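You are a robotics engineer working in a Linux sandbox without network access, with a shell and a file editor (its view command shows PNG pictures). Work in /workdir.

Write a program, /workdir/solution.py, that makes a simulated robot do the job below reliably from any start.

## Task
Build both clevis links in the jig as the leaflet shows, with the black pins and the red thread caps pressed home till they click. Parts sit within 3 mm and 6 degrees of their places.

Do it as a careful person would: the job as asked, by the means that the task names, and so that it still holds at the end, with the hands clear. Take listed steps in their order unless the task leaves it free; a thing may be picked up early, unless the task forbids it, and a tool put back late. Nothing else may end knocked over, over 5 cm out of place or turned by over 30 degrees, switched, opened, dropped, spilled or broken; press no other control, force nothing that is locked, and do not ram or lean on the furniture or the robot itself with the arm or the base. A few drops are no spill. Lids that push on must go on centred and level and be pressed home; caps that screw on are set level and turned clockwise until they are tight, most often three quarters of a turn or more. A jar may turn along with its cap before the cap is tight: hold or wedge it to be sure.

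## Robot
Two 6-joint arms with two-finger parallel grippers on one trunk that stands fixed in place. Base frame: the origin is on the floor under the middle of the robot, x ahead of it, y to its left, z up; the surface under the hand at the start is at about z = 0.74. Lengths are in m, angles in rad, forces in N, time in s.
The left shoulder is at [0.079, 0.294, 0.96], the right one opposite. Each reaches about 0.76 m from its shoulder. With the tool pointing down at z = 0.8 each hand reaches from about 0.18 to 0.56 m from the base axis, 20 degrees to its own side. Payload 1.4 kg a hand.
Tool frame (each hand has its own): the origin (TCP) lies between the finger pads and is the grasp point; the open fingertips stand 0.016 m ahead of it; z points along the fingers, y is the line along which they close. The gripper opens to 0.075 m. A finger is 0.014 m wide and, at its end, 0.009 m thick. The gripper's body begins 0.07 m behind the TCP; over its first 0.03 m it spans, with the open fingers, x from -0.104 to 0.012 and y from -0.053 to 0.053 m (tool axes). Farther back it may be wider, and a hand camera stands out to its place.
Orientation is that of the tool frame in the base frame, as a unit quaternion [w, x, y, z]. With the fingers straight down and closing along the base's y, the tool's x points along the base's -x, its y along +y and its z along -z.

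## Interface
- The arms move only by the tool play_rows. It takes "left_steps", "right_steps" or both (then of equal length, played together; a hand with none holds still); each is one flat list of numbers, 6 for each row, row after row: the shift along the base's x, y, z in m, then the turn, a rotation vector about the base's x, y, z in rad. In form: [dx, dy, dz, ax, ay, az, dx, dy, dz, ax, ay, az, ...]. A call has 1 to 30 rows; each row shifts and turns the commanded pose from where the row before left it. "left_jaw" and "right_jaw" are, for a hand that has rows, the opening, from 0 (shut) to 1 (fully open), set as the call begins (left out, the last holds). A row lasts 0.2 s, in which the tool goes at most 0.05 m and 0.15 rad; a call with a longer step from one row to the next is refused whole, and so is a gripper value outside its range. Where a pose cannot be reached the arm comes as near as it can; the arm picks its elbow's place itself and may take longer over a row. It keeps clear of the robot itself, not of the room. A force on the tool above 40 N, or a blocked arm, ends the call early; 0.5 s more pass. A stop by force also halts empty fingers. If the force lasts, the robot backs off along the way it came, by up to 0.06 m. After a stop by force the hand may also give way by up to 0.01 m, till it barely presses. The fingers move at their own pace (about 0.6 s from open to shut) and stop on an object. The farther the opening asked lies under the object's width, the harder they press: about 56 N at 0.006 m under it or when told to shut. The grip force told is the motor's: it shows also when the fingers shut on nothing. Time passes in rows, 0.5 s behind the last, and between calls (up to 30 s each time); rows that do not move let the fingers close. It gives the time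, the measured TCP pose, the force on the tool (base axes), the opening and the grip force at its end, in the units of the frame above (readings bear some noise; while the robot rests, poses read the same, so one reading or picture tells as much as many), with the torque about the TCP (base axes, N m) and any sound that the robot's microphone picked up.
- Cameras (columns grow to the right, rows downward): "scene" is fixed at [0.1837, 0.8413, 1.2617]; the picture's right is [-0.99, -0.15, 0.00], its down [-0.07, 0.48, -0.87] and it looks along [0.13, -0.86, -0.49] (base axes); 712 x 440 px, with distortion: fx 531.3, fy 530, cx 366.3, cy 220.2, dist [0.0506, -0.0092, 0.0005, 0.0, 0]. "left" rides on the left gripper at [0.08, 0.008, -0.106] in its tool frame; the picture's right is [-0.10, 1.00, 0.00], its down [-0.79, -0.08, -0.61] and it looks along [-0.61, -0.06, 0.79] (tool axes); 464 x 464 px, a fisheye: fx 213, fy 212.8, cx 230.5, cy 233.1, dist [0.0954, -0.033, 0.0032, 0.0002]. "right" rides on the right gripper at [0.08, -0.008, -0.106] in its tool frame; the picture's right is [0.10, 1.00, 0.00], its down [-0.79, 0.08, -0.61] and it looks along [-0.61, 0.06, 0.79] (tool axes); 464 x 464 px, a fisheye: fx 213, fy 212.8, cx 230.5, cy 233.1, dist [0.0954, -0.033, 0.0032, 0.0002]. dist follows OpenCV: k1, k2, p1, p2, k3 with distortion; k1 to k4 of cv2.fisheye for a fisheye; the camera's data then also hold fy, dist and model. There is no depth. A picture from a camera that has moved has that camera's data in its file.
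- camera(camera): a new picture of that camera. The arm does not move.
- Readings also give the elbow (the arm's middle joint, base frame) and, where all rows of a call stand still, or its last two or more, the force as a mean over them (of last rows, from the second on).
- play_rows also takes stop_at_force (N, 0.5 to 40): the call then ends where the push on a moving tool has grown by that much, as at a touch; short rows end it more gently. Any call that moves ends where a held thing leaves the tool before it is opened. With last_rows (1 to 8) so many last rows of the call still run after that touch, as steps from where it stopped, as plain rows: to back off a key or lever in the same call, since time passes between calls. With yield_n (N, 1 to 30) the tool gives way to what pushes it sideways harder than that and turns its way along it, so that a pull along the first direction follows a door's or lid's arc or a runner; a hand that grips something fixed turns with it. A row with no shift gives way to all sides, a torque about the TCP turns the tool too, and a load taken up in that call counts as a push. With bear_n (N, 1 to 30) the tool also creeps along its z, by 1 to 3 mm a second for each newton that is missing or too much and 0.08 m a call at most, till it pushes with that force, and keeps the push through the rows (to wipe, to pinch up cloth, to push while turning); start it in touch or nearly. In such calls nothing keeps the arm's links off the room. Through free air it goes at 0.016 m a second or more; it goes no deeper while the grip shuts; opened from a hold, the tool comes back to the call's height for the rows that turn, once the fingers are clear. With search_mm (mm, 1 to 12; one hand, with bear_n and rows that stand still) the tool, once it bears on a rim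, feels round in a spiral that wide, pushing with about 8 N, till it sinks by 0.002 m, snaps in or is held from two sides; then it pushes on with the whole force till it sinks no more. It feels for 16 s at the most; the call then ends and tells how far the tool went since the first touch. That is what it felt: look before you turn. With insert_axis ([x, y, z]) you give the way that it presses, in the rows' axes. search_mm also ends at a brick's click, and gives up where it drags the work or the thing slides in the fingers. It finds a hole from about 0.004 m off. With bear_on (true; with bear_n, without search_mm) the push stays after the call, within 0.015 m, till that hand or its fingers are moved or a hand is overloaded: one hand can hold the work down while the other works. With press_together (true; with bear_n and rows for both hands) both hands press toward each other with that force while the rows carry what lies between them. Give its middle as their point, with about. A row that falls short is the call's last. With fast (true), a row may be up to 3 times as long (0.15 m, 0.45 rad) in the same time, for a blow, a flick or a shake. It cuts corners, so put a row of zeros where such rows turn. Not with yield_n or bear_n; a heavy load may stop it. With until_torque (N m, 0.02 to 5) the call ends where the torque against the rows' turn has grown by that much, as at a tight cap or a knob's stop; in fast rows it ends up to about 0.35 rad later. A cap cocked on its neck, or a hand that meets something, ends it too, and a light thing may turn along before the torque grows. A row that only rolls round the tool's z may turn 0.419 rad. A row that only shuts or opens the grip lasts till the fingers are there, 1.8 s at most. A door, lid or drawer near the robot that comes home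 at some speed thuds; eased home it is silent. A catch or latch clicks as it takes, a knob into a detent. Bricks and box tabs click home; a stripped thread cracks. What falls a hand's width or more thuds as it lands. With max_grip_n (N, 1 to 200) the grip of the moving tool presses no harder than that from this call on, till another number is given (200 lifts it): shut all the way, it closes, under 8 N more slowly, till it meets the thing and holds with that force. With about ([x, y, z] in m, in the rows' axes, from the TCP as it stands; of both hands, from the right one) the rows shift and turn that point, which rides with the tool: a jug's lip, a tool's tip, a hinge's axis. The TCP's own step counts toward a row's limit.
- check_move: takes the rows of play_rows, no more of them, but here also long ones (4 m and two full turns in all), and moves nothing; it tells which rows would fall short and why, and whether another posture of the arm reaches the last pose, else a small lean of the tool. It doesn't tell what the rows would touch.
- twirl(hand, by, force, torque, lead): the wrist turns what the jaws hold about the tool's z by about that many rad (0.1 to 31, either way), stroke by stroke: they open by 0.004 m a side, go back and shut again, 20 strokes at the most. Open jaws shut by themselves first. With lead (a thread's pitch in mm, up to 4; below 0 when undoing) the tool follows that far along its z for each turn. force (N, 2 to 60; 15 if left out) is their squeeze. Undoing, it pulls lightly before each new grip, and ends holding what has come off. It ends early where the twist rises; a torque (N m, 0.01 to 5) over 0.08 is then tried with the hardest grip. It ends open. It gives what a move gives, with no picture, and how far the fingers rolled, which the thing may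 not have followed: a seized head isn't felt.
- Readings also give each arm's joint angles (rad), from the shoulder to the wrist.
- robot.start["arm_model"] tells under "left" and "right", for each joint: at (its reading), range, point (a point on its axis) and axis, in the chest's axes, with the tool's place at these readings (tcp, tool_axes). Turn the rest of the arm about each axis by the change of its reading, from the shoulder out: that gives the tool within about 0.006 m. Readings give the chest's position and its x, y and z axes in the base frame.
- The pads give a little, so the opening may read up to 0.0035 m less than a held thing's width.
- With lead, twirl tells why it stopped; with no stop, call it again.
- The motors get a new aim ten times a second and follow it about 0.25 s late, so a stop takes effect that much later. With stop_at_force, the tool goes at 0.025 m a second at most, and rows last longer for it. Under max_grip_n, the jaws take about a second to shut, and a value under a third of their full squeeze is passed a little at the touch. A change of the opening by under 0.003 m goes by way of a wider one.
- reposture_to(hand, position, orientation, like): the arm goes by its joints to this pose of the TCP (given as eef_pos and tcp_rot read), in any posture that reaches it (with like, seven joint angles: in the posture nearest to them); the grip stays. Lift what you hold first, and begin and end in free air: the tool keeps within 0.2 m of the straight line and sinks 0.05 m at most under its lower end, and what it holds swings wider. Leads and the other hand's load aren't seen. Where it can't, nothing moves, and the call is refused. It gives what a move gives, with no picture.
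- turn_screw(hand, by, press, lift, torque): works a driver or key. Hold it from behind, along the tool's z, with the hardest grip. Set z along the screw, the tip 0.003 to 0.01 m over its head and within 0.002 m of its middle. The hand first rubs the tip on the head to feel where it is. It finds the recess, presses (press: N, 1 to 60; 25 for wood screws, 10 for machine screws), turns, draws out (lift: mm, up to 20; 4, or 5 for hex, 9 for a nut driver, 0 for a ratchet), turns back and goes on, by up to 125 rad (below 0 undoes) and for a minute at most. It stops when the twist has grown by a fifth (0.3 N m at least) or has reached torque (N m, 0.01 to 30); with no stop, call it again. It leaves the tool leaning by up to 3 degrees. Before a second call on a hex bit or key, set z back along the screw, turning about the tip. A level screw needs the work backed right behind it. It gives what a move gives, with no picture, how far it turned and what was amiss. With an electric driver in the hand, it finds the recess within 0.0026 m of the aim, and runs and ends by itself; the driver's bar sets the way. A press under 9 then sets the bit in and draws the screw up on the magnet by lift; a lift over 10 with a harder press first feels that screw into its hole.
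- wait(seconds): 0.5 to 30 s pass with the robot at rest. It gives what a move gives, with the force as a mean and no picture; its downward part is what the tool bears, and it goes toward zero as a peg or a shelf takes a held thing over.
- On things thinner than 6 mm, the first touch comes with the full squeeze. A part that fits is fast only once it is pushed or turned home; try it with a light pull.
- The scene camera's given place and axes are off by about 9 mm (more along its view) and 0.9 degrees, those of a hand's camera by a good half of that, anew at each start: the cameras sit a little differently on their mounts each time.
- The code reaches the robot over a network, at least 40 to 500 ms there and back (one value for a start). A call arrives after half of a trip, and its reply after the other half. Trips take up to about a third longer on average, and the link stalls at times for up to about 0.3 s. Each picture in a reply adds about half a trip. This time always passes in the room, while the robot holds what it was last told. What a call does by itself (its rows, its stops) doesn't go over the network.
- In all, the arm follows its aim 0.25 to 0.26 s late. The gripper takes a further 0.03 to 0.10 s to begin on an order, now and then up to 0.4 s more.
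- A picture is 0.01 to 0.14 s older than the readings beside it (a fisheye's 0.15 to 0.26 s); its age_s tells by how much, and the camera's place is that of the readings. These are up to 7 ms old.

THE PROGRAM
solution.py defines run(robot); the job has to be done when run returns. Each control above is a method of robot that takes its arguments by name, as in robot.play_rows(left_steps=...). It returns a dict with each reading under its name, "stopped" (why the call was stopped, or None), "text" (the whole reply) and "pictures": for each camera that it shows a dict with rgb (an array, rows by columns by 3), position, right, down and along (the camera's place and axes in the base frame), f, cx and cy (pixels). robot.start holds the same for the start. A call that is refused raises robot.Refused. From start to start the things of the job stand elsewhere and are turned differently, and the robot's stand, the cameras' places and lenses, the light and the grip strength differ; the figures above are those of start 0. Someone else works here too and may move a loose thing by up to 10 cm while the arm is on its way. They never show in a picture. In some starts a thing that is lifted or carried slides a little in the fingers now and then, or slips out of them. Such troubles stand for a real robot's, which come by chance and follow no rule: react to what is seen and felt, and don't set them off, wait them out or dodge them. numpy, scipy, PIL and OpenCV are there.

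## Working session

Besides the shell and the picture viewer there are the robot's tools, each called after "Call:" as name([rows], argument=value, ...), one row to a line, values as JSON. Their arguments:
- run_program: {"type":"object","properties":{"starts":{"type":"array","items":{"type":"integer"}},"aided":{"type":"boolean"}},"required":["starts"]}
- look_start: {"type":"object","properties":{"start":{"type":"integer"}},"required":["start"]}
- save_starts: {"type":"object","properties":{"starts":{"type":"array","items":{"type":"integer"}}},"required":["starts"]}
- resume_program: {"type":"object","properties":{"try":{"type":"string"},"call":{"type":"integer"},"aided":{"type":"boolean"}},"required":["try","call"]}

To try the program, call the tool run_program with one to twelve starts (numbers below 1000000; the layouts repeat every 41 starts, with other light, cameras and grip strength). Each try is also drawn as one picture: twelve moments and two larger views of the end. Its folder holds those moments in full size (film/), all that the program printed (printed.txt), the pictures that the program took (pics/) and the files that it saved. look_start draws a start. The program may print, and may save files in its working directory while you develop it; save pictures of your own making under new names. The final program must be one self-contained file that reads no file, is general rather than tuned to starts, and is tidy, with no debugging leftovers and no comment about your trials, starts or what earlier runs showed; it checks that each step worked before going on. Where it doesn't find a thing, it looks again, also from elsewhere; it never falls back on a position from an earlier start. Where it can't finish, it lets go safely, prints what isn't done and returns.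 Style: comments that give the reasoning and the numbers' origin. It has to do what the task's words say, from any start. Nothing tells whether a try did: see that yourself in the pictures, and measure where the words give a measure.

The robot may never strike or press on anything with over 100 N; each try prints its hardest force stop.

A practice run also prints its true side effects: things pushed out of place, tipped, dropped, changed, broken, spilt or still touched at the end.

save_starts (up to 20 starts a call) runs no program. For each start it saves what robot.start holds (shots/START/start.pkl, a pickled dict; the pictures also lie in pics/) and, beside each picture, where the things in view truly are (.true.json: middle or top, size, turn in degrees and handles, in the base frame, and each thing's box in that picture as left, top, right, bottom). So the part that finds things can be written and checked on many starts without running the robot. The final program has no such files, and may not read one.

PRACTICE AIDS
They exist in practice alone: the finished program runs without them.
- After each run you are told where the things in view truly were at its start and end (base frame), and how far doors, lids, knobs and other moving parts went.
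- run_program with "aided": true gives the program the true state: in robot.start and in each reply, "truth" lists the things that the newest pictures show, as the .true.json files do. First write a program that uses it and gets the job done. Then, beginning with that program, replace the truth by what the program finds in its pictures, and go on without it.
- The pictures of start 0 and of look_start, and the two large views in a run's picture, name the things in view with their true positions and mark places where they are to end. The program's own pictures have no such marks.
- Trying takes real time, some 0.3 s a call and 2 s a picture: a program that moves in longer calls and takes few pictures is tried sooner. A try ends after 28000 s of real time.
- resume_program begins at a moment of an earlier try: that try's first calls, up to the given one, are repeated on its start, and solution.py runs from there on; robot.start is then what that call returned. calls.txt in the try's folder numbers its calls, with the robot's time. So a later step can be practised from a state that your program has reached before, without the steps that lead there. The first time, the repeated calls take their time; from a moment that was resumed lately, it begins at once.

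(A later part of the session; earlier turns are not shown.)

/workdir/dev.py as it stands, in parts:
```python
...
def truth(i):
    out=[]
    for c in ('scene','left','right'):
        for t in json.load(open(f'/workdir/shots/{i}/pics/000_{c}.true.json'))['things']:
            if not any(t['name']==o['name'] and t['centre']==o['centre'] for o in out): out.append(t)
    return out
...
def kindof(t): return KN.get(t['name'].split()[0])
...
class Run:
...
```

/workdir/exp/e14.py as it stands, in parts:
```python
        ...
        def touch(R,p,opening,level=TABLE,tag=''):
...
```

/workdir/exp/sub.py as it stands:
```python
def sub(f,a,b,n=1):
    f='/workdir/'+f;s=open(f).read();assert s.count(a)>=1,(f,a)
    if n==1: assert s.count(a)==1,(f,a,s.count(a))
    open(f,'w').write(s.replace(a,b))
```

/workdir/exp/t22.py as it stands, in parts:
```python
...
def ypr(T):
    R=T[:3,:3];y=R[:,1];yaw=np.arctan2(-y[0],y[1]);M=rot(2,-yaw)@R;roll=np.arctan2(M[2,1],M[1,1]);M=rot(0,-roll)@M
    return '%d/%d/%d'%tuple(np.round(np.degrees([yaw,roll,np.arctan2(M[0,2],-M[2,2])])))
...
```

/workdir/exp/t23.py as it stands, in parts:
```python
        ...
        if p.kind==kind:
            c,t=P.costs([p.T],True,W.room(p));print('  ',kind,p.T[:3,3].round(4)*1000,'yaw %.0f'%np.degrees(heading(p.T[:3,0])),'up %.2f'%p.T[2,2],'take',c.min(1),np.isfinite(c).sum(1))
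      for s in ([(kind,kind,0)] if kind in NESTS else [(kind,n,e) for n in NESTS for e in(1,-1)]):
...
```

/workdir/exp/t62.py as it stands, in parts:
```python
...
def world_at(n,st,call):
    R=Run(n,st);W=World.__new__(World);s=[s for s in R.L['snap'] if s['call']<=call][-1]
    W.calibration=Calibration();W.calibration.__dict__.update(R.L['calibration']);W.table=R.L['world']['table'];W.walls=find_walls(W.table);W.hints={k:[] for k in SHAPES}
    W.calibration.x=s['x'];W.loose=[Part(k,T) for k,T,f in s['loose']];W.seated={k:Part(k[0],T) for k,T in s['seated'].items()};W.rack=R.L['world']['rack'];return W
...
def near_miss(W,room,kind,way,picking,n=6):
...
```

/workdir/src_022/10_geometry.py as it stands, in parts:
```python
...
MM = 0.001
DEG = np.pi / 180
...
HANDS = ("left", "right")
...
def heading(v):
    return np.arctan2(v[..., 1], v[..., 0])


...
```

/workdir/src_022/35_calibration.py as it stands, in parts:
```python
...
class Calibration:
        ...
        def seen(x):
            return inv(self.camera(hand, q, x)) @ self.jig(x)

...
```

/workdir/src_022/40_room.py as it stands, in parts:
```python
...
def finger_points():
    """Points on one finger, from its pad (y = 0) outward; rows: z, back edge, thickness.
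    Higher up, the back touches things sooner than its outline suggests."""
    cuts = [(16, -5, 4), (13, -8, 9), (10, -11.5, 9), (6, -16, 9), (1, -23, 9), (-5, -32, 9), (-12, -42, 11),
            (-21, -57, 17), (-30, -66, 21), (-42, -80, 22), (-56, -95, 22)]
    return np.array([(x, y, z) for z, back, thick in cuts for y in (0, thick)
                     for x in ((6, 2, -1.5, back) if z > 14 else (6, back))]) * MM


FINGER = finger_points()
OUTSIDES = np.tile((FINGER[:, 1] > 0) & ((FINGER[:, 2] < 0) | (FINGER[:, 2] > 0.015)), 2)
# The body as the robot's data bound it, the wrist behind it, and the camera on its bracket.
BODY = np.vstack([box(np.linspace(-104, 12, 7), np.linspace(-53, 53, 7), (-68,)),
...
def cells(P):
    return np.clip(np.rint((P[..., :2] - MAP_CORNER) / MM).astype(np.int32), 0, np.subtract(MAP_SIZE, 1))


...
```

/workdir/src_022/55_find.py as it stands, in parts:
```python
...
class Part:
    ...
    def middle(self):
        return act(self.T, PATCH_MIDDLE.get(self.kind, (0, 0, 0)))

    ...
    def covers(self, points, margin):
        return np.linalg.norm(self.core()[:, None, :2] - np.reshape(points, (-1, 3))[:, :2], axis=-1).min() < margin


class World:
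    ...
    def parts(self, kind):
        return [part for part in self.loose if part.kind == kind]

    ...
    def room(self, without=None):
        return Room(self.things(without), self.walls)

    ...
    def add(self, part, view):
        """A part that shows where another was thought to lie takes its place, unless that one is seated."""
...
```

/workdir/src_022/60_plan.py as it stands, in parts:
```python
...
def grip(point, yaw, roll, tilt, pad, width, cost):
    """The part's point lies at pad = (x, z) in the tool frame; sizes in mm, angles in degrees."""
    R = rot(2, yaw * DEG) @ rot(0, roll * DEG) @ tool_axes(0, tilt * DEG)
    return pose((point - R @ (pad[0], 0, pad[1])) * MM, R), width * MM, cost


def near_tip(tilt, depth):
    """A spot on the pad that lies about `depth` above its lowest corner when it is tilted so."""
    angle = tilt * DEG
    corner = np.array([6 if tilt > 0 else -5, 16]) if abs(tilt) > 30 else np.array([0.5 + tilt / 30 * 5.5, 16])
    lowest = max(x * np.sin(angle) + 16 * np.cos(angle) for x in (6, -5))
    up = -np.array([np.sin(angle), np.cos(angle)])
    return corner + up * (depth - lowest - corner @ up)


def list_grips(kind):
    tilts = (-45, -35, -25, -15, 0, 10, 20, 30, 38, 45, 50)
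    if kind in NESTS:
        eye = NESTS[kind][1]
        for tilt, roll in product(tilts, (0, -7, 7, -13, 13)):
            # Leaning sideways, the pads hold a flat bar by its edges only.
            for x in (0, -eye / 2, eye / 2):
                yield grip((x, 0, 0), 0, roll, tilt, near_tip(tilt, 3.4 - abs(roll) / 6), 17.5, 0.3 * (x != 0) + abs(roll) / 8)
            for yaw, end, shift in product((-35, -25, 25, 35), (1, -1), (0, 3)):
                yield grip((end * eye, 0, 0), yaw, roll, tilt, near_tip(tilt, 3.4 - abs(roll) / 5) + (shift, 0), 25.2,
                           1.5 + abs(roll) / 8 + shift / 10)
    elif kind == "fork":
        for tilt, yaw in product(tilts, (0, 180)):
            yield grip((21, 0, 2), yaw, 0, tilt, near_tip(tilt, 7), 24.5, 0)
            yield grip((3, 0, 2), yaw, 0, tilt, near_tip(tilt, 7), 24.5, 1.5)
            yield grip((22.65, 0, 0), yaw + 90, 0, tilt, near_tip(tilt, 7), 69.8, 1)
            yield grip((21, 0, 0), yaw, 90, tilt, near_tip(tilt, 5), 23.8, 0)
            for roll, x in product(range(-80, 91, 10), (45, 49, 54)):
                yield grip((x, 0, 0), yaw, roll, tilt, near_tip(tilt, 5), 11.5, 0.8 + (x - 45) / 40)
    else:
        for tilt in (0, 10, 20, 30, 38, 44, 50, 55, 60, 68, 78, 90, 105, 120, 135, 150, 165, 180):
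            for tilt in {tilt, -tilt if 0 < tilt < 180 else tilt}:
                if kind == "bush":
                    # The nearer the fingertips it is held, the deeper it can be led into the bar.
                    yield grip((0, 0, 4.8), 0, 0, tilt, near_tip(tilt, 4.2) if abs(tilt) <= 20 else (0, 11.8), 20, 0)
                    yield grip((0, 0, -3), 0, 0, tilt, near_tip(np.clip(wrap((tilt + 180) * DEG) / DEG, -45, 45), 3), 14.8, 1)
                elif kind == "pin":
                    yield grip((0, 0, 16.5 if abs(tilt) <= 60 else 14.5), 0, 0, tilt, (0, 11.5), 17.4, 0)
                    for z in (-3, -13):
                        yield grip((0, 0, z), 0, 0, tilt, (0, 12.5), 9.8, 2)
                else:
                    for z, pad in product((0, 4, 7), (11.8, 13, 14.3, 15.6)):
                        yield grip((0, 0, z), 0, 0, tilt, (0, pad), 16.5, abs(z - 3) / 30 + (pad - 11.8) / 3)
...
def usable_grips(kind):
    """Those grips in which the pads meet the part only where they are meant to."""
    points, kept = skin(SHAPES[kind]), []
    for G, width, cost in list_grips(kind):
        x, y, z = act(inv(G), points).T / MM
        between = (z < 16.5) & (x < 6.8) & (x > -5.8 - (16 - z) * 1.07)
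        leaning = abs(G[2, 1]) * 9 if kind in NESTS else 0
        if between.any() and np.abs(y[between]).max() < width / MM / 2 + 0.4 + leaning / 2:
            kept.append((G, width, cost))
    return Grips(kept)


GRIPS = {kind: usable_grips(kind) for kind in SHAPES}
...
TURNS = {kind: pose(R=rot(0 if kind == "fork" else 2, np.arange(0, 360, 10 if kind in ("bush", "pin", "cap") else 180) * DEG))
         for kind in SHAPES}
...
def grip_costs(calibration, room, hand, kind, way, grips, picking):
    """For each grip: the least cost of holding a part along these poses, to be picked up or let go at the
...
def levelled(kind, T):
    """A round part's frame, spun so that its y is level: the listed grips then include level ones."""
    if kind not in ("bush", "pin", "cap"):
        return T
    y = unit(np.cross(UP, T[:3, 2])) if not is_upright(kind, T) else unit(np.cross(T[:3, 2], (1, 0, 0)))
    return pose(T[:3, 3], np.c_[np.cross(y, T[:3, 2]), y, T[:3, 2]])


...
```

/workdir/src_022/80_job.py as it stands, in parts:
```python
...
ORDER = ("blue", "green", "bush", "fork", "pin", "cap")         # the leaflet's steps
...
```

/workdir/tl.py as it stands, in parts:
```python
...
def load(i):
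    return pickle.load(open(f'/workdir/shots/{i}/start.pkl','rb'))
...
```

```bash
cd /workdir && export OMP_NUM_THREADS=1 && python3 -c "
import pickle, numpy as np
np.set_printoptions(precision=1, suppress=True, linewidth=200)
for st in (2,8):
    L=pickle.load(open(f'runs/024_start{st}/touch.pkl','rb'))
    print(st)
    for e in L: print(' ', *[np.round(np.array(x,float),1) for x in e])
"; sed -n 1,80p exp/e15.py; cat exp/rec.py exp/e13.py
```

```text
2
  4.0 0.0 [-1.1  3.6 16.2] 15.2 [-1.5  0.7  5.8] [ 0. -0.  0.]
  4.0 7.0 [-6.4  3.8 15.7] 15.8 [ 1.8 -0.2  6.8] [ 0.1 -0.1  0. ]
  4.0 10.0 [-9.8  4.8  7.1] 8.1 [-0.6  1.5  2.9] [ 0.  -0.  -0.1]
  4.0 13.0 [-13.6   2.7   6.4] 8.2 [-2.   1.   2.9] [ 0.  -0.1 -0. ]
  4.0 16.0 [-15.8   4.6   5. ] 7.3 [ 2.2 -1.1  1.9] [ 0. -0. -0.]
  4.0 20.0 [-19.3   4.    4.7] 7.7 [-1.2  2.2  4. ] [ 0.  -0.1  0. ]
  4.0 24.0 [-22.1   4.6   4.2] 7.8 [-3.6  1.4  6.1] [ 0.  -0.1  0. ]
  4.0 28.0 [-26.5   4.3   4.6] 9.0 [1.5 0.3 5.5] [ 0.1 -0.2 -0. ]
  4.0 33.0 [-33.5   4.4   3.8] 9.7 [-1.2  1.8  5.4] [ 0.  -0.2  0. ]
  4.0 38.0 [-37.6   4.5  -5.4] 1.7 [-4.5  3.5  5.6] [ 0. -0. -0.]
  4.0 44.0 [-43.1   3.7  -6.6] 1.7 [-0.3  0.3  3.3] [ 0.  -0.1  0. ]
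  4.0 52.0 [-51.4   5.1  -7.7] 1.8 [ 2.  -0.8  4.7] [ 0.  -0.1 -0. ]
  4.0 62.0 [-62.2   4.5  -6.6] 5.0 [1.2 1.7 8.6] [-0.  0. -0.]
  12.0 0.0 [-0.2 12.7  9. ] 7.9 [-1.9  0.3  3.8] [ 0.  -0.1 -0. ]
  12.0 16.0 [-14.5  13.3   6.2] 8.1 [1.2 0.3 3.2] [ 0.1 -0.   0. ]
  12.0 33.0 [-31.8  13.2  -3.6] 2.1 [ 0.9 -0.1  3. ] [ 0. -0. -0.]
  12.0 45.0 [-44.   11.9  -6.5] 1.7 [-1.4  1.3  4.6] [ 0. -0.  0.]
8
  4.0 0.0 [ 1.2  4.  16.8] 15.3 [-1.8  0.6  6.2] [ 0.1 -0.1  0. ]
  4.0 7.0 [-6.5  4.5 16.7] 16.8 [-0.1  0.5  6.8] [ 0.1 -0.1 -0.1]
  4.0 10.0 [-9.9  3.5  7.5] 8.5 [0.5 0.7 3.2] [ 0.  -0.1 -0. ]
  4.0 13.0 [-11.8   3.3   7.3] 8.7 [-1.1  0.2  4.3] [ 0.  -0.1 -0. ]
  4.0 16.0 [-15.5   3.9   5.2] 7.4 [0.2 0.7 3.8] [ 0.  -0.1 -0. ]
  4.0 20.0 [-18.4   3.5   5.2] 7.9 [-1.9  1.4  5.8] [ 0.  -0.2  0. ]
  4.0 24.0 [-23.3   4.2   5. ] 8.8 [0.2 1.5 5.7] [-0.  -0.2 -0. ]
  4.0 28.0 [-28.5   4.    5. ] 9.8 [-0.7  1.4  6.5] [ 0.  -0.3  0. ]
  4.0 33.0 [-32.3   4.7   4.7] 10.3 [-1.9  1.   7.1] [ 0.1 -0.3 -0. ]
  4.0 38.0 [-37.    4.   -4.6] 2.3 [0.5 1.6 4.5] [-0.  -0.1 -0. ]
  4.0 44.0 [-44.2   3.7  -6.1] 2.0 [-0.6 -0.5  3.8] [ 0.  -0.1 -0. ]
  4.0 52.0 [-52.2   4.4  -7.8] 2.2 [0.4 0.6 4.8] [ 0.1 -0.1 -0. ]
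  4.0 62.0 [-62.9   4.5  -6.5] 5.6 [2.6 1.1 9.4] [ 0.1 -0.  -0. ]
  12.0 0.0 [ 0.7 12.4 10. ] 8.7 [-1.2 -0.3  4.5] [ 0.1 -0.1 -0. ]
  12.0 16.0 [-14.3  12.6   2.8] 4.8 [-1.2  0.6  2.2] [ 0.  -0.1 -0. ]
  12.0 33.0 [-30.7  12.1  -3.3] 2.3 [-1.7  0.4  2.8] [ 0. -0. -0.]
  12.0 45.0 [-44.8  12.2  -6.6] 2.0 [-0.1  1.5  5.6] [-0.  -0.1 -0. ]
def run(robot):
    robot=Rec(robot);job=Job(robot);S=job.station;out=[]
    try:
        S.look_round();W=S.world;room=W.room();arm=S.use('left');J=W.calibration.jig()
        if J[0,0]<0: say('flipped')
        peg=act(J,np.array([40,16,15.8])*MM)
        R=J[:3,:3]@tool_axes(0,-12*DEG)
        arm.travel(pose(peg+(0,0,.05),R),room,0.001);sight_jig(W.calibration,arm.look());J=W.calibration.jig();peg=act(J,np.array([40,16,15.8])*MM)
        for side,ds in ((4,(0,7,10,13,16,20,24,28,33,38,44,52,62)),(12,(0,16,33,45))):
          for d in ds:
            z=np.interp(d,(0,6,33,104),(16,16,4.5,-56));T=pose(peg-R@(np.array([-d,side,z])*MM),R)
            tip=act(T,(0,0,.016))[2];
            try:
                arm.line(raised(T,.012));arm.line(raised(T,.007),step=.008,learn=.5,shake=True)
                arm.line(raised(T,max(-.012,J[2,3]-.003-tip)),step=.003,learn=0);r=robot.last
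                out.append((side,d,act(inv(arm.pose()),peg)/MM,(fingers(inv(J)@arm.pose(),0)[:16,2].min())/MM,r['left_force'],r['left_moment']))
                arm.line(raised(arm.pose(),.02),learn=0)
            except Trouble as e: say('TROUBLE',e)
        for kind in ('fork','bush'):
            p=min(W.parts(kind),key=lambda p:np.linalg.norm(p.middle()[:2]-(.36,.25 if kind=='fork' else -.2)));arm=S.use('left' if p.T[1,3]>0 else 'right')
            v=S.view_of(p.middle(),0);W.notice([v],around(p.middle(),.06));arm=S.arms[v.hand]
            top=act(p.T,np.array((18,0,0))*MM)+(0,0,.012) if kind=='fork' else p.T[:3,3]+(0,0,.0055)
            R=tool_axes(0,-20*DEG);T=pose(top-R@(-.006,0,.016),R)
            arm.travel(raised(T,.02),W.room(),0.002 if kind=='fork' else .008);arm.line(raised(T,.006),step=.008,learn=.5,shake=True);arm.line(raised(T,-.005),step=.003,learn=0)
            a=arm.pose();arm.line(pose((.035,0,0))@raised(T,-.005),step=.005,learn=0);b=arm.pose();arm.line(raised(b,.03),learn=0);arm.look()
            print(kind,top/MM,fmt(step_between(T,a))[:3],fmt(step_between(a,b))[:3])
        S.park()
    except Exception as e: say(traceback.format_exc()[-1200:]);print(repr(e)[:200])
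    pickle.dump(out,open('touch.pkl','wb'));dump(job);print(len(out))
import pickle,time,traceback
np.set_printoptions(precision=2,suppress=True,linewidth=200)
def fmt(x): return np.r_[x[:3]*1000,np.degrees(x[3:])]
def ypr(T):
    R=T[:3,:3];y=R[:,1];yaw=np.arctan2(-y[0],y[1]);M=rot(2,-yaw)@R;roll=np.arctan2(M[2,1],M[1,1]);M=rot(0,-roll)@M
    return '%d/%d/%d'%tuple(np.round(np.degrees([yaw,roll,np.arctan2(M[0,2],-M[2,2])])))
REC=[None];LOG=[];KEPT=[]
def say(*a):
    r=REC[0];line='%4d %4.0f '%(r.calls,r.last.get('time',0))+' '.join(('%.2f'%x if isinstance(x,float) else ' '.join(str(x).split())) for x in a)
    with open('log.txt','a') as f: f.write(line+'\n')
    if a[0] in('MOVE','NO MOVE') and JOB:
        W=JOB[0].station.world;SNAP.append(dict(call=r.calls,x=W.calibration.x.copy(),loose=[(p.kind,p.T.copy(),p.failures) for p in W.loose],seated={k:p.T.copy() for k,p in W.seated.items()}))
    if a[0] in('TROUBLE','TROUBLE again','STUCK','NO MOVE'): BAD.append(a[0]+' '+str(a[1])[:50])
    if a[0] in('MOVE','NO MOVE','search') and (len(BAD)>LIMIT[0] or r.last.get('time',0)>LIMIT[1]): raise Abort()
class Abort(Exception): pass
JOB=[];SNAP=[];BAD=[];LIMIT=[99,1e9]
def keep(view,shape,T,tag,screens=()):
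    name=[k for k,s in dict(SHAPES,jig=JIG,rack=RACK).items() if s is shape][0]
    KEPT.append(dict(call=REC[0].pics[-1]['call'],tag=tag,name=name,T=T,cam=view.T,tool=view.tool,uv=Outline(view,shape,T,[*view.screens,*screens]).uv.astype(np.float32)))
class Rec:
    def __init__(s,r): s.r=r;s.start=r.start;s.pics=[];s.tag='';s.last=r.start;s.calls=0;s.Refused=r.Refused;s.texts=[];REC[0]=s;s.keys=set(r.start)
    def play_rows(s,**k):
        s.calls+=1;s.last=r=s.r.play_rows(**k);s.texts.append((s.calls,s.tag,k,r['text']))
        extra=[l for l in r['text'].split('\n') if not l.startswith(('time','left_','right_','chest','left joints','right joints','stops so far'))]
        if extra: say('   TEXT',extra)
        return r
    def check_move(s,**k): s.calls+=1;return s.r.check_move(**k)
    def camera(s,camera):
        s.calls+=1;r=s.r.camera(camera=camera);p=dict(r['pictures'][camera]);p.pop('rgb')
        s.pics.append(dict(call=s.calls,pic=p,hand=camera,tag=s.tag,truth=r.get('truth'),read={k:v for k,v in s.last.items() if k not in('pictures','truth','text')}));return r
def dump(job=None):
    r=REC[0];pickle.dump(dict(pics=r.pics,texts=r.texts,kept=KEPT,truth=r.start.get('truth'),snap=SNAP,world=job and job.station.world and {k:job.station.world.__dict__[k] for k in('rack','table')},calibration=job and job.station.calibration.__dict__,colour=job and {h:a.table_colour for h,a in job.station.arms.items()}),open('log.pkl','wb'))
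def run(robot):
    robot=Rec(robot);job=Job(robot);t0=time.time();JOB.append(job);LIMIT[:]=7,2100
    try: job.build()
    except Abort: print('ABORT')
    except Exception as e: say(traceback.format_exc()[-1200:]);print(repr(e)[:200])
    try: job.leave();job.station.view_of(job.station.calibration.jig()[:3,3],0);job.station.park()
    except Exception as e: print(repr(e)[:100])
    say('UNDONE',job.undone())
    dump(job);print('undone',len(job.undone()),'bad',len(BAD),'wall %.0f'%(time.time()-t0))
```

```bash
cd /workdir && cat exp/t62.py exp/t43.py exp/t22.py exp/sub.py; cat lg lb; sed -n 1,200p dev.py
```

```text
# state of the world at a snapshot of a run
exec(open('/workdir/dev.py').read())
exec('def ypr'+open('/workdir/exp/rec.py').read().split('def ypr')[1].split('REC=')[0])
def world_at(n,st,call):
    R=Run(n,st);W=World.__new__(World);s=[s for s in R.L['snap'] if s['call']<=call][-1]
    W.calibration=Calibration();W.calibration.__dict__.update(R.L['calibration']);W.table=R.L['world']['table'];W.walls=find_walls(W.table);W.hints={k:[] for k in SHAPES}
    W.calibration.x=s['x'];W.loose=[Part(k,T) for k,T,f in s['loose']];W.seated={k:Part(k[0],T) for k,T in s['seated'].items()};W.rack=R.L['world']['rack'];return W
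def margins(W,room,hand,T,opening):
    q,slack=W.calibration.joints(hand,T);opening=opening+np.zeros(len(T));tips,body=fingers(T,opening),act(T,BODY)
    return np.c_[slack*100,(2.75-q[:,2])*100,gap_to_robot(hand,T,q,opening)/MM,room.gap(room.tight,tips)/MM,room.gap(room.wide,body)/MM]
def near_miss(W,room,kind,way,picking,n=6):
    g=GRIPS[kind];held=(TURNS[kind]@g.G[:,None]).reshape(-1,4,4);width=np.repeat(g.width,len(TURNS[kind]));T=way[-1]@held
    lean=np.arccos(np.clip(-T[:,2,2],-1,1))/DEG;ok=lean<70;held,width,T,lean=held[ok],width[ok],T[ok],lean[ok];wide=width+spare(kind,way[-1])
    for hand in HANDS:
        poses=[(T,wide),(T,width+.003),(raised(T,.02),width if picking else wide)]+([(T@HOVER,wide)] if picking else [(X@held,width) for X in way[:-1]])
        M=np.array([margins(W,room,hand,P,o) for P,o in poses]);m=M.min(0);sc=((m-(3,3,3,.3,2))*(1,1,1,4,1)).min(1)
        print(hand,'slack elbow robot tight wide')
        last=None;k=0
        for j in np.argsort(-sc):
            s=ypr(T[j])
            if s!=last: print('  ',s,'w%.0f'%(width[j]/MM),'lean %.0f'%lean[j],m[j].round(1),M[:,j].argmin(0),(inv(held[j])[:3,3]/MM).round(1));k+=1
            last=s
            if k>=n: break
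def reading(R,call,hand):
    t=[t for c,_,k,t in R.L['texts'] if c<=call][-1];g=lambda key:np.array(eval([l for l in t.split('\n') if l.startswith(hand+key)][0].split(': ')[1]))
    return inverse(hand,pose(g('_eef_pos'),q2R(g('_tcp_rot'))))[0],float(g('_gripper_width')),g('_force')
def nearest(n,st,call,hand):
    R=Run(n,st);W=world_at(n,st,call);q,w,F=reading(R,call,hand);T=W.calibration.tool(hand,q);print(n,st,call,ypr(T),T[:3,3]/MM,w,F)
    tb=grid(T[0,3]+np.arange(-.15,.15,.002),T[1,3]+np.arange(-.15,.15,.002),TABLE).reshape(-1,3)
    for name,P in [('table',tb)]+[([k for k,s in dict(SHAPES,jig=JIG,rack=RACK).items() if s is sh][0],act(X,skin(sh))) for sh,X in W.things() if np.linalg.norm(X[:3,3]-T[:3,3])<.25]:
        P=act(inv(T),P)/MM;y=np.abs(P[:,1])-w/MM/2;thick=np.interp(-P[:,2],(-16,15,44),(4,9,22))
        ok=(y>-1)&(y<thick+1)&(P[:,2]<5)&(P[:,0]<6)&(P[:,2]>-70)
        if ok.any():
            Q=P[ok];d=(-5-(16-Q[:,2])*1.38-Q[:,0])/1.7;j=d.argmin()
            if d[j]<8: print('    finger',name,'gap to hull',d[j].round(1),Q[j],y[ok][j].round(1))
        d=np.linalg.norm(P-np.clip(P,(-104,-53,-100),(12,53,-68)),axis=1);j=d.argmin()
        if d[j]<15: print('    body',name,d[j].round(1),P[j])
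        d=np.linalg.norm(P[:,None]-fingers(np.eye(4),w)/MM,axis=2).min(1);j=d.argmin()
        if d[j]<4: print('    tip',name,d[j].round(1),P[j])
# pick feasibility of all listed parts on all layouts (nominal arms, neighbours as obstacles)
exec(open('/workdir/exp/t42.py').read().split("if __name__=='__main__':\n  WW")[0])
C=Calibration()
def part_of(t):
    k=kindof(t);T=truepose(t)
    if k=='pin' and t['tilt']>20: return None
    if k=='cap': T=pose(t['centre'],rot(2,t['yaw']*DEG)@rot(0,np.pi/2))
    return Part(k,T)
for st in map(int,sys.argv[1:]):
    P=[p for p in map(part_of,[t for t in truth(st) if kindof(t)]) if p];out=[]
    for p in P:
        if p.kind=='cap' or .27<p.T[0,3]<.58: continue
        room=Room([(o.shape,o.T) for o in P if o is not p and ORDER.index(o.kind)>=ORDER.index(p.kind)],np.zeros(MAP_SIZE,np.float32));g=GRIPS[p.kind]
        c=np.array([grip_costs(C,room,h,p.kind,[levelled(p.kind,p.T)],g,True) for h in HANDS]);tot=c[:,0]+g.cost;h,j=np.unravel_index(tot.argmin(),tot.shape)
        if tot.min()>2.2: out.append('%s(%.3f,%.2f) %.1f %s w%.0f'%(p.kind,*p.T[:2,3],tot.min(),ypr(levelled(p.kind,p.T)@TURNS[p.kind][int(c[h,1,j])]@g.G[j]),g.width[j]*1e3))
    if out: print(st,' | '.join(out))
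import time;t0=time.time()
exec(open('/workdir/dev.py').read());print('load',time.time()-t0,{k:len(g.G) for k,g in GRIPS.items()})
def ypr(T):
    R=T[:3,:3];y=R[:,1];yaw=np.arctan2(-y[0],y[1]);M=rot(2,-yaw)@R;roll=np.arctan2(M[2,1],M[1,1]);M=rot(0,-roll)@M
    return '%d/%d/%d'%tuple(np.round(np.degrees([yaw,roll,np.arctan2(M[0,2],-M[2,2])])))
def dry(W,verbose=3.6):
    active='left';out=[];tot=0
    for kind in ('blue','green','bush','fork','pin','cap'):
        seats=[(kind,kind,0)] if kind in NESTS else [(kind,n,e) for n in NESTS for e in(1,-1)]
        for it in range(12):
            parts=[p for p in W.loose if p.kind==kind]
            if not seats or not parts: break
            J=Job.__new__(Job);J.station=type('S',(),dict(world=W,active=active));m=J.plan(kind,seats)
            if m is None: out.append(f'{kind} FAIL {[p.T[:3,3].round(2).tolist() for p in parts]} {seats}');break
            active=m.hand;g=Grips([(m.G,m.width,0)]);c,t=grip_costs(W.calibration,W.room(m.part),m.hand,m.part.kind,m.place.way,g,False);T=m.place.way[-1]@TURNS[m.part.kind][t[0]]@m.G;tot+=1
            if m.cost>verbose or m.part.kind!=kind or m.width>.05: out.append(f'{m.part.kind}{m.goal.seat[1][0]}{m.goal.seat[2]:+d} {m.hand[0]} {m.cost:.1f} w{m.width*1e3:.0f} {m.part.T[0,3]:.2f},{m.part.T[1,3]:.2f} {ypr(m.part.T@m.G)}>{ypr(T)}'+('' if m.place.seat else ' via %.2f,%.2f,%.3f'%tuple(m.place.way[-1][:3,3])))
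            if m.place.seat: W.loose.remove(m.part);m.part.T=seat_pose(*m.place.seat);W.seated[m.place.seat]=m.part;seats.remove(m.place.seat)
            else: m.part.T=m.place.way[-1]
    return tot,out
if __name__=='__main__':
  WW={}
  for st in map(int,sys.argv[1:]):
    W=pickle.load(open(f'/workdir/exp/world_{st}.pkl','rb')) if os.path.exists(f'/workdir/exp/world_{st}.pkl') else WW[st];W.loose=[Part(p.kind,p.T) for p in W.loose];t0=time.time();n,out=dry(W);print(st,'jig',W.calibration.x[60:62],n,'moves %.0fs'%(time.time()-t0));print(*['    '+o for o in out],sep='\n')
def sub(f,a,b,n=1):
    f='/workdir/'+f;s=open(f).read();assert s.count(a)>=1,(f,a)
    if n==1: assert s.count(a)==1,(f,a,s.count(a))
    open(f,'w').write(s.replace(a,b))
#!/bin/bash
# lg run start [from to] [pattern to drop]
awk -v a=${3:-0} -v b=${4:-99999} '$1>=a && $1<=b' /workdir/runs/$(printf %03d $1)_start$2/log.txt | grep -v -E "TEXT \['stops so far: [^']*'\]" | grep -v -E "${5:- (held|jig|base|settle|carry|hover|width) }" | cut -c1-${W:-150}
#!/bin/bash
# lb run start : only what went badly, with the move it belongs to
grep -E " (MOVE|TROUBLE|STUCK|BLOCKED|REPLAN|NO MOVE|Traceback|search) " /workdir/runs/$(printf %03d $1)_start$2/log.txt | awk '$3=="MOVE"{m=$0;next} $3=="BLOCKED"{if(m){print m;m=""};b++;next} $3=="search"{if(m){print m;m=""};s++;next} {if(m){print m;m=""}; if(b||s)print "        blocked "b" search "s;b=0;s=0; print}' | sed "s/[(),']//g; s/  */ /g; s/the right arm was stopped//; s/the left arm was stopped//" | cut -c1-${W:-140}
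import json,pickle,glob,sys,os,time
for _f in sorted(glob.glob('/workdir/src/[1-8]*.py')): exec(compile(open(_f).read(),_f,'exec'))
np.set_printoptions(precision=2,suppress=True,linewidth=170)
def load(i): return pickle.load(open(f'/workdir/shots/{i}/start.pkl','rb'))
def truth(i):
    out=[]
    for c in ('scene','left','right'):
        for t in json.load(open(f'/workdir/shots/{i}/pics/000_{c}.true.json'))['things']:
            if not any(t['name']==o['name'] and t['centre']==o['centre'] for o in out): out.append(t)
    return out
def sheet(ims,cols,out='/workdir/v/a.png',scale=1,labels=None):
    ims=[np.clip(i,0,255).astype(np.uint8) for i in ims]
    ims=[np.dstack([i]*3) if i.ndim==2 else i for i in ims]
    ims=[cv2.resize(i,None,fx=scale,fy=scale,interpolation=cv2.INTER_CUBIC if scale>1 else cv2.INTER_AREA) if scale!=1 else i.copy() for i in ims]
    H=max(i.shape[0] for i in ims);W=max(i.shape[1] for i in ims)
    ims=[cv2.copyMakeBorder(i,0,H-i.shape[0],0,W-i.shape[1],cv2.BORDER_CONSTANT) for i in ims]
    if labels is not None:
        for i,l in zip(ims,labels): cv2.putText(i,str(l),(3,14),0,.45,(0,0,0),3);cv2.putText(i,str(l),(3,14),0,.45,(255,255,0),1)
    while len(ims)%cols: ims.append(np.zeros_like(ims[0]))
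    cv2.imwrite(out,np.vstack([np.hstack(ims[i:i+cols]) for i in range(0,len(ims),cols)])[:,:,::-1])
def rundir(n): return glob.glob(f'/workdir/runs/{n:03d}_*')[0]
def runlog(n): return pickle.load(open(rundir(n)+'/log.pkl','rb'))
def gam(im,g=.7): return (255*(np.clip(im,0,255)/255.)**g).astype(np.uint8)
def overlay(v,items,scale=3,crop=None,g=.7):
    if crop is None: crop=(0,0,464,464)
    x,y,w,h=crop
    M=np.array([[scale,0,(.5-x)*scale-.5],[0,scale,(.5-y)*scale-.5]],float)
    im=cv2.warpAffine(gam(v.rgb,g),M,(int(w*scale),int(h*scale)),flags=cv2.INTER_CUBIC)
    for uv,col in items:
        for p in uv: cv2.circle(im,tuple(np.round((M@np.r_[p,1])*16).astype(int)),12,col,-1,cv2.LINE_AA,4)
    return im
def show(v,shape,T,size=300,screens=(),pad=1.4,col=(255,0,255),extra=()):
    uv=Outline(v,shape,T,screens).uv
    if len(uv)==0: uv=v.project(T[:3,3])[None]
    c=(uv.min(0)+uv.max(0))/2;w=max(np.ptp(uv,axis=0).max()*pad,30)
    return overlay(v,[(uv,col)]+list(extra),size/w,(c[0]-w/2,c[1]-w/2,w,w))
def q2R(q): return Rotation.from_quat([q[1],q[2],q[3],q[0]]).as_matrix()
def toolT(d,h): return pose(d[h+'_eef_pos'],q2R(d[h+'_tcp_rot']))
def fmt(x): return np.r_[x[:3]*1000,np.degrees(x[3:])]
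def pics(n,start):
    L=pickle.load(open(glob.glob(f'/workdir/runs/{n:03d}_start{start}')[0]+'/log.pkl','rb'));V=[]
    for d in L['pics']:
        v=View(d['pic']);v.hand=h=d['hand'];v.tag=d['tag'];v.q=inverse(h,toolT(d['read'],h))[0];v.width=d['read'][h+'_gripper_width'];v.truth=d['truth'];V.append(v)
    return V,L['truth']
KN=dict(steel='fork',bronze='bush',black='pin',red='cap',blue='blue',green='green')
def kindof(t): return KN.get(t['name'].split()[0])
def truepose(t):
    y=t['yaw']*DEG;n=t['name'].split()[0];c=np.array(t['centre'])
    if n=='steel': return pose(c,rot(2,y))@pose((-.0225,0,0))
    if n=='red': return pose(c,rot(2,y)@rot(0,np.pi/2))
    return pose(c,rot(2,y))
def data(name='data12'):
    D=pickle.load(open(f'/workdir/exp/{name}.pkl','rb'))
    for st,(V,tr,C) in D.items():
        W=[]
        for v in V:
            w=View.__new__(View);w.__dict__.update(v.__dict__);w.rgb=v.rgb.astype(np.float32);w.last_channel=(None,);place_view(C,w);W.append(w)
        yield st,W,tr,C
def mosaic(V,W,step=3):
    P=grid(MAP_CORNER[0]+np.arange(0,760,step)*MM,MAP_CORNER[1]+np.arange(0,1280,step)*MM,TABLE);M0=[plain_sight(v) for v in V]
    im=np.dstack([top_view(V,[v.rgb[...,c].copy() for v in V],M0,P) for c in range(3)]);R=W.room()
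    im[cv2.Canny((W.walls[::step,::step]>0).astype(np.uint8)*255,50,100)>0]=(255,0,0);im[cv2.Canny((R.near[::step,::step]>.741).astype(np.uint8)*255,50,100)>0]=(255,0,255);return im[::-1,::-1]
def say(*a): pass
def keep(*a): pass
from PIL import Image
class Run:
    def __init__(s,n,st):
        s.dir=f'/workdir/runs/{n:03d}_start{st}';s.L=pickle.load(open(s.dir+'/log.pkl','rb'));s.pics={p['call']:p for p in s.L['pics']};s.kept=s.L['kept']
        s.files=sorted((f for f in glob.glob(s.dir+'/pics/*.png') if not os.path.basename(f).startswith('000_')),key=lambda f:int(os.path.basename(f).split('_')[0]))
    def view(s,call,balance=True):
        d=s.pics[call];h=d['hand'];f=s.files[sorted(s.pics).index(call)]
        v=View(dict(d['pic'],rgb=np.array(Image.open(f).convert('RGB'))));v.hand=h;v.q=inverse(h,toolT(d['read'],h))[0];v.width=d['read'][h+'_gripper_width'];v.truth=d['truth'];v.call=call
        if balance and s.L['colour'][h] is not None: v.balance(s.L['colour'][h])
        k=[k for k in s.kept if k['call']==call]
        if k: v.T,v.tool=k[-1]['cam'],k[-1]['tool'];v.screens=[(gripper(v.width+2*MM),v.tool,MM),(SLAB,np.eye(4),3*MM)]
        else: C=Calibration();C.__dict__.update(s.L['calibration']);place_view(C,v)
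        return v
    def shift(s): return int(os.path.basename(s.files[0]).split('_')[0])-min(s.pics)
    def pic(s,call,size=400,w=120,marks=True,c=None):
        v=s.view(call);col=dict(held=(255,0,255),jig=(0,255,255),base=(255,255,0),seated=(0,255,0),hover=(255,0,255))
        K=[k for k in s.kept if k['call']==call];main=[k for k in K if k['tag'] in('held','seated','hover') and len(k['uv'])]
        if c is None: c=v.project(main[-1]['T'][:3,3]) if main else v.project(act(v.tool,(0,0,.02)))
        im=overlay(v,[(k['uv'],col.get(k['tag'],(255,128,0))) for k in K if marks],size/w,(c[0]-w/2,c[1]-w/2,w,w))
        cv2.putText(im,str(call),(3,14),0,.45,(0,0,0),3);cv2.putText(im,str(call),(3,14),0,.45,(255,255,0),1);return im
def scatter(x,y,xr,yr,cols=None,size=240,step=5):
    im=np.full((size,size,3),255,np.uint8);f=lambda a,b:(int((a+xr)/2/xr*(size-1)),int((yr-b)/2/yr*(size-1)))
    for g in np.arange(-100*step,100*step,step): c=(120,)*3 if g==0 else (220,)*3;cv2.line(im,f(g,-yr),f(g,yr),c);cv2.line(im,f(-xr,g),f(xr,g),c)
    for i,(a,b) in enumerate(zip(x,y)): cv2.circle(im,f(np.clip(a,-xr,xr),np.clip(b,-yr,yr)),2,(0,0,255) if cols is None else cols[i],-1)
    return cv2.copyMakeBorder(im,1,1,1,1,cv2.BORDER_CONSTANT)
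```

```bash
cd /workdir && export OMP_NUM_THREADS=1
./lb 22 51; python3 - <<'E'
exec(open('/workdir/exp/t62.py').read())
R=Run(22,51);c=[s['call'] for s in R.L['snap']][-1]
W=world_at(22,51,c)
for p in W.parts('bush'):
    print(p.T[:3,3]*1000); room=W.room(p); near_miss(W,room,'bush',[levelled('bush',p.T)],True,4)
    print([ (o.kind,o.T[:3,3].round(3)) for o in W.loose if o.covers(p.middle(),.15)])
    i,j=cells(p.T[:3,3]);print(W.walls[i:i+60:5,j])
E
```

```text
 167 276 MOVE bush blue -1 right cost 0.0 w20 [ 0.57 -0.35 0.75] 60/0/0 direct
 196 321 NO MOVE bush [bush blue 1] [array[[ 1. 0. -0. 0.74] [ 0. 1. 0. -0.16] [ 0. -0. 1. 0.75]]]
 blocked 0 search 1
 198 325 NO MOVE bush [bush blue 1] [array[[ 1. 0. -0.01 0.75] [ 0. 1. 0. -0.16] [ 0.01 -0. 1. 0.75]]]
 blocked 0 search 1
 200 328 NO MOVE bush [bush blue 1] [array[[ 1. -0. -0.01 0.76] [-0. 1. -0. -0.16] [ 0.01 0. 1. 0.75]]]
 blocked 0 search 1
 202 335 NO MOVE bush [bush blue 1] [array[[ 1. -0. -0.01 0.75] [-0. 1. -0. -0.16] [ 0.01 0. 1. 0.75]]]
 blocked 0 search 24
 251 530 NO MOVE bush [bush blue 1] [array[[ 1. 0. -0.01 0.75] [ 0. 1. 0. -0.16] [ 0.01 -0. 1. 0.75]]]
 blocked 0 search 24
 301 695 NO MOVE bush [bush blue 1] [array[[ 1. 0. -0.02 0.75] [ 0. 1. 0. -0.16] [ 0.02 -0. 1. 0.75]]]
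 blocked 0 search 12
 326 776 NO MOVE bush [bush blue 1] [array[[ 1. 0. -0. 0.74] [ 0. 1. 0. -0.16] [ 0. -0. 1. 0.75]]]
 blocked 0 search 1
 328 779 NO MOVE bush [bush blue 1] [array[[ 1. -0. -0. 0.74] [-0. 1. -0. -0.16] [ 0. 0. 1. 0.75]]]
[ 743.98 -159.59  745.5 ]
left slack elbow robot tight wide
   -30/0/68 w20 lean 68 [-84.9 251.2 364.8   3.1 -58.8] [0 0 3 0 0] [ 4.5  0.  13.6]
   -40/0/68 w20 lean 68 [-85.6 251.2 375.9   3.1 -42. ] [0 0 0 0 0] [ 4.5  0.  13.6]
   -20/0/68 w20 lean 68 [-89.4 251.2 350.3   3.1 -62.8] [0 0 3 0 0] [ 4.5  0.  13.6]
   130/0/-50 w20 lean 50 [-90.2 251.1 373.9 -19.2 -46.3] [0 0 0 0 0] [-3.7 -0.  14.9]
right slack elbow robot tight wide
   30/0/50 w20 lean 50 [ 21.9 176.4 402.4   3.   -8.3] [0 3 3 0 0] [ 3.7  0.  14.9]
   10/0/50 w20 lean 50 [ 34.6 166.3 385.    3.   -8.4] [0 3 3 0 0] [ 3.7  0.  14.9]
   20/0/50 w20 lean 50 [ 32.3 168.2 390.9   3.   -8.4] [0 3 3 0 0] [ 3.7  0.  14.9]
   0/0/50 w20 lean 50 [ 29.7 170.3 385.1   3.   -8.4] [0 3 3 0 0] [ 3.7 -0.  14.9]
[('pin', array([ 0.63, -0.12,  0.76])), ('bush', array([ 0.74, -0.16,  0.74]))]
[0. 0. 0. 0. 0. 0. 0. 0. 0. 0. 0. 0.]
```

```bash
cd /workdir && export OMP_NUM_THREADS=1 && python3 - <<'E'
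exec(open('/workdir/dev.py').read())
for st in range(41):
    far=[];
    for t in truth(st):
        k=kindof(t)
        if not k: continue
        x,y,z=t['centre']
        d=min(np.hypot(x-.06,y-s) for s in(.3,-.3))
        if d>.62 or x<.235 or (k=='pin' and t['tilt']>20): far.append('%s(%.3f,%.2f)%s'%(k,x,y,' d%.3f'%d if d>.62 else ' lying' if k=='pin' and t['tilt']>20 else ''))
    print(st,' '.join(far))
E
```

```text
0 fork(0.191,0.32) bush(0.187,-0.11) pin(0.591,-0.05) lying
1 
2 
3 bush(0.646,-0.04) d0.640 green(0.636,0.07) d0.621 pin(0.757,-0.22) d0.701
4 bush(0.731,-0.31) d0.671 pin(0.629,-0.02) d0.634
5 pin(0.747,-0.29) d0.687
6 bush(0.658,-0.10) d0.630
7 
8 
9 
10 green(0.666,0.04) d0.660 bush(0.742,-0.16) d0.695
11 bush(0.186,-0.12) fork(0.213,0.29) bush(0.232,-0.34)
12 bush(0.192,-0.12) bush(0.210,-0.29) pin(0.509,-0.35) lying
13 
14 bush(0.194,-0.17) fork(0.183,0.33)
15 
16 pin(0.504,-0.24) lying
17 bush(0.612,0.01) d0.626
18 fork(0.207,0.36) bush(0.203,-0.12)
19 pin(0.634,0.05) d0.626 pin(0.671,-0.04) d0.666
20 green(0.634,0.01) d0.642 pin(0.648,-0.04) d0.645
21 bush(0.217,-0.12) pin(0.634,-0.07) d0.620
22 
23 pin(0.609,0.00) d0.624
24 
25 fork(0.179,0.32) bush(0.214,-0.25) pin(0.221,-0.10)
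26 fork(0.225,0.32)
27 bush(0.212,-0.34) fork(0.196,0.31) bush(0.188,-0.09) pin(0.216,-0.21)
28 
29 
30 
31 
32 fork(0.231,0.26)
33 bush(0.628,-0.03) d0.628
34 fork(0.210,0.27)
35 bush(0.223,-0.08)
36 fork(0.231,0.31)
37 
38 fork(0.180,0.29) pin(0.187,-0.33)
39 
40 
```

```bash
cd /workdir && export OMP_NUM_THREADS=1 && echo BEFORE && python3 exp/t43.py 0 11 12 14 18 25 27 34 38 3 4 5 10 19 && python3 - <<'E'
exec(open('/workdir/exp/sub.py').read())
sub('src/40_room.py','''    """Points on one finger, from its pad (y = 0) outward; rows: z, back edge, thickness.
    Higher up, the back touches things sooner than its outline suggests."""
    cuts = [(16, -5, 4), (13, -8, 9), (10, -11.5, 9), (6, -16, 9), (1, -23, 9), (-5, -32, 9), (-12, -42, 11),
            (-21, -57, 17), (-30, -66, 21), (-42, -80, 22), (-56, -95, 22)]
    return np.array([(x, y, z) for z, back, thick in cuts for y in (0, thick)
                     for x in ((6, 2, -1.5, back) if z > 14 else (6, back))]) * MM


FINGER = finger_points()
OUTSIDES = np.tile((FINGER[:, 1] > 0) & ((FINGER[:, 2] < 0) | (FINGER[:, 2] > 0.015)), 2)
''','''    """Points on one finger, from its pad (y = 0) outward; rows: z, values of x, thickness. It touches things
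    sooner than its outline suggests: as a block 14 mm wide at the tip, with a heel 11.5 mm above that."""
    cuts = [(16, (7, 2, -2.5, -7), 9), (10, (7, -7), 9), (4.5, (7, -14, -20, -27, -33.5), 9), (-5, (7, -44), 9),
            (-12, (7, -52), 11), (-21, (7, -62), 17), (-30, (7, -72), 21), (-42, (7, -86), 22), (-56, (7, -102), 22)]
    return np.array([(x, y, z) for z, xs, thick in cuts for y in (0, thick) for x in xs]) * MM


FINGER = finger_points()
OUTSIDES = np.tile((FINGER[:, 1] > 0) & ((FINGER[:, 2] < 0) | (FINGER[:, 2] > 0.015)), 2)
''')
sub('src/60_plan.py','''def near_tip(tilt, depth):
    """A spot on the pad that lies about `depth` above its lowest corner when it is tilted so."""
    angle = tilt * DEG
    corner = np.array([6 if tilt > 0 else -5, 16]) if abs(tilt) > 30 else np.array([0.5 + tilt / 30 * 5.5, 16])
    lowest = max(x * np.sin(angle) + 16 * np.cos(angle) for x in (6, -5))
    up = -np.array([np.sin(angle), np.cos(angle)])
    return corner + up * (depth - lowest - corner @ up)
''','''def near_tip(tilt, depth, deepest=np.inf):
    """A spot on the pad that lies `depth` above its lowest corner when it is tilted so.
    Tilted far back, the finger's heel is lower still; that stays within `deepest` under the spot."""
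    down = np.array([np.sin(tilt * DEG), np.cos(tilt * DEG)])
    corner = np.array([np.clip(tilt / 30, -1, 1) * 6, 16])
    level = max(np.max([(7, 16), (-7, 16)] @ down) - depth, (-33.5, 4.5) @ down - max(depth, deepest))
    return corner + down * (level - corner @ down)
''')
sub('src/60_plan.py','near_tip(tilt, 3.4 - abs(roll) / 6), 17.5','near_tip(tilt, 3.4 - abs(roll) / 6, 0), 17.5')
sub('src/60_plan.py','near_tip(tilt, 3.4 - abs(roll) / 5) + (shift, 0)','near_tip(tilt, 3.4 - abs(roll) / 5, 0) + (shift, 0)')
sub('src/60_plan.py','yield grip((21, 0, 2), yaw, 0, tilt, near_tip(tilt, 7), 24.5, 0)','yield grip((21, 0, 2), yaw, 0, tilt, near_tip(tilt, 7, 9), 24.5, 0)')
sub('src/60_plan.py','yield grip((3, 0, 2), yaw, 0, tilt, near_tip(tilt, 7), 24.5, 1.5)','yield grip((3, 0, 2), yaw, 0, tilt, near_tip(tilt, 7, 9), 24.5, 1.5)')
sub('src/60_plan.py','near_tip(tilt, 7), 69.8, 1)','near_tip(tilt, 7, 10.5), 69.8, 1)')
sub('src/60_plan.py','yaw, 90, tilt, near_tip(tilt, 5), 23.8, 0)','yaw, 90, tilt, near_tip(tilt, 5, 10.5), 23.8, 0)')
sub('src/60_plan.py','yaw, roll, tilt, near_tip(tilt, 5), 11.5,','yaw, roll, tilt, near_tip(tilt, 5, 10.5), 11.5,')
sub('src/60_plan.py','near_tip(tilt, 4.2) if abs(tilt) <= 20 else (0, 11.8), 20, 0)','near_tip(tilt, 4.2, 9) if -45 < tilt <= 20 else (0, 11.8), 20, 0)')
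sub('src/60_plan.py','between = (z < 16.5) & (x < 6.8) & (x > -5.8 - (16 - z) * 1.07)','between = (z < 16.5) & (x < 7.3) & (x > np.where(z > 5, -7.5, -34))')
E
grep -n "\[:, :16\]\|\[:16" src/*.py; echo AFTER; python3 exp/t43.py 0 11 12 14 18 25 27 34 38 3 4 5 10 19
```

```text
BEFORE
load 2.9767415523529053 {'blue': 546, 'green': 540, 'bush': 48, 'fork': 866, 'pin': 67, 'cap': 414}
14 fork(0.194,0.31) 11.5 -60/0/-25 w24
38 fork(0.184,0.27) 3.1 101/30/20 w12
3 green(0.636,0.07) 2.5 -55/0/45 w25
10 green(0.666,0.04) 2.9 -63/0/50 w25
src/65_look.py:83:        tips = fingers(T, opening)[:, :16]
AFTER
load 2.7949836254119873 {'blue': 563, 'green': 558, 'bush': 52, 'fork': 789, 'pin': 69, 'cap': 414}
14 fork(0.194,0.31) 11.6 -60/0/-25 w24
27 fork(0.200,0.28) 2.3 100/20/30 w12
38 fork(0.184,0.27) inf 101/0/-45 w24
3 green(0.636,0.07) 2.5 -55/0/45 w25
10 green(0.666,0.04) 2.8 -63/0/50 w25
```

```bash
cd /workdir && export OMP_NUM_THREADS=1 && cat > exp/t65.py <<'E'
# near parts in saved worlds: best pick costs
exec(open('/workdir/exp/t62.py').read())
for st in map(int,sys.argv[1:]):
    W=pickle.load(open(f'/workdir/exp/world_{st}.pkl','rb'));W.loose=[Part(p.kind,p.T) for p in W.loose];allp=list(W.loose)
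    for p in allp:
        if p.middle()[0]>.24: continue
        W.loose=[o for o in allp if ORDER.index(o.kind)>=ORDER.index(p.kind)];room=W.room(p);g=GRIPS[p.kind];T=levelled(p.kind,p.T)
        c=np.array([grip_costs(W.calibration,room,h,p.kind,[T],g,True) for h in HANDS]);tot=c[:,0]+g.cost;out=[];seen=set()
        for k in np.argsort(tot.ravel()):
            h,j=np.unravel_index(k,tot.shape)
            if not np.isfinite(tot[h,j]) or len(out)>2: break
            if (h,g.width[j]) in seen: continue
            seen.add((h,g.width[j]));out.append('%.1f %s %s w%.0f'%(tot[h,j],HANDS[h][0],ypr(T@TURNS[p.kind][int(c[h,1,j])]@g.G[j]),g.width[j]*1e3))
        print(st,p.kind,(p.T[:2,3]*1000).round(),'yaw %.0f'%(heading(p.T[:3,0])/DEG) if p.kind=='fork' else '',' | '.join(out))
E
python3 exp/t65.py 0 11 12 14 18 25 27 34 38
```

```text
0 bush [ 186. -112.]  0.7 r 0/0/-38 w20 | 0.7 l 20/0/-30 w20
11 bush [ 231. -337.]  0.2 r -60/0/-10 w20 | 1.3 l -110/0/50 w20
11 bush [ 185. -118.]  0.8 r -20/0/-38 w20 | 3.4 l 0/0/-20 w20
11 fork [212. 269.] yaw 89 1.7 l 89/21/0 w12 | 2.6 r 89/21/45 w12
12 bush [ 211. -289.]  1.5 r 60/0/-20 w20 | 11.7 l -110/0/44 w20
12 bush [ 193. -126.]  10.7 r 20/0/-10 w20 | 10.7 l -10/0/-10 w20
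14 bush [ 195. -175.]  1.9 r -60/0/-38 w20 | 4.1 l 0/0/-10 w20
14 fork [194. 307.] yaw 120 12.8 l -60/1/-35 w24
18 bush [ 203. -122.]  0.2 r -40/0/-20 w20 | 1.4 l 0/0/-20 w20
18 fork [213. 336.] yaw 108 1.6 l -72/-1/-35 w24 | 1.8 l 108/21/30 w12 | 3.0 l 18/0/-16 w70
25 bush [ 214. -254.]  0.2 r 50/0/-20 w20 | 0.7 l 40/0/-30 w20
25 fork [170. 294.] yaw 70 2.7 l 70/19/-15 w12
25 pin [ 221. -104.]  0.0 l -50/0/0 w17 | 0.0 r -50/0/0 w17
27 bush [ 213. -333.]  0.2 r -20/0/-20 w20
27 bush [187. -87.]  0.6 l 10/0/-30 w20 | 0.6 r 10/0/-30 w20
27 fork [200. 284.] yaw 100 2.4 l 10/0/-35 w70 | 2.4 l 100/20/30 w12
27 pin [ 215. -208.]  0.0 r -30/0/-10 w17 | 0.2 l 40/0/-10 w17
34 fork [214. 241.] yaw 100 1.9 l 99/20/20 w12 | 2.1 r 99/10/38 w12 | 11.7 l -80/0/-15 w24
38 fork [184. 270.] yaw 102 
38 pin [ 238. -233.]  0.0 r 40/0/-10 w17 | 0.4 l -80/0/20 w17
38 pin [ 186. -331.]  0.8 r 0/0/-30 w17
```

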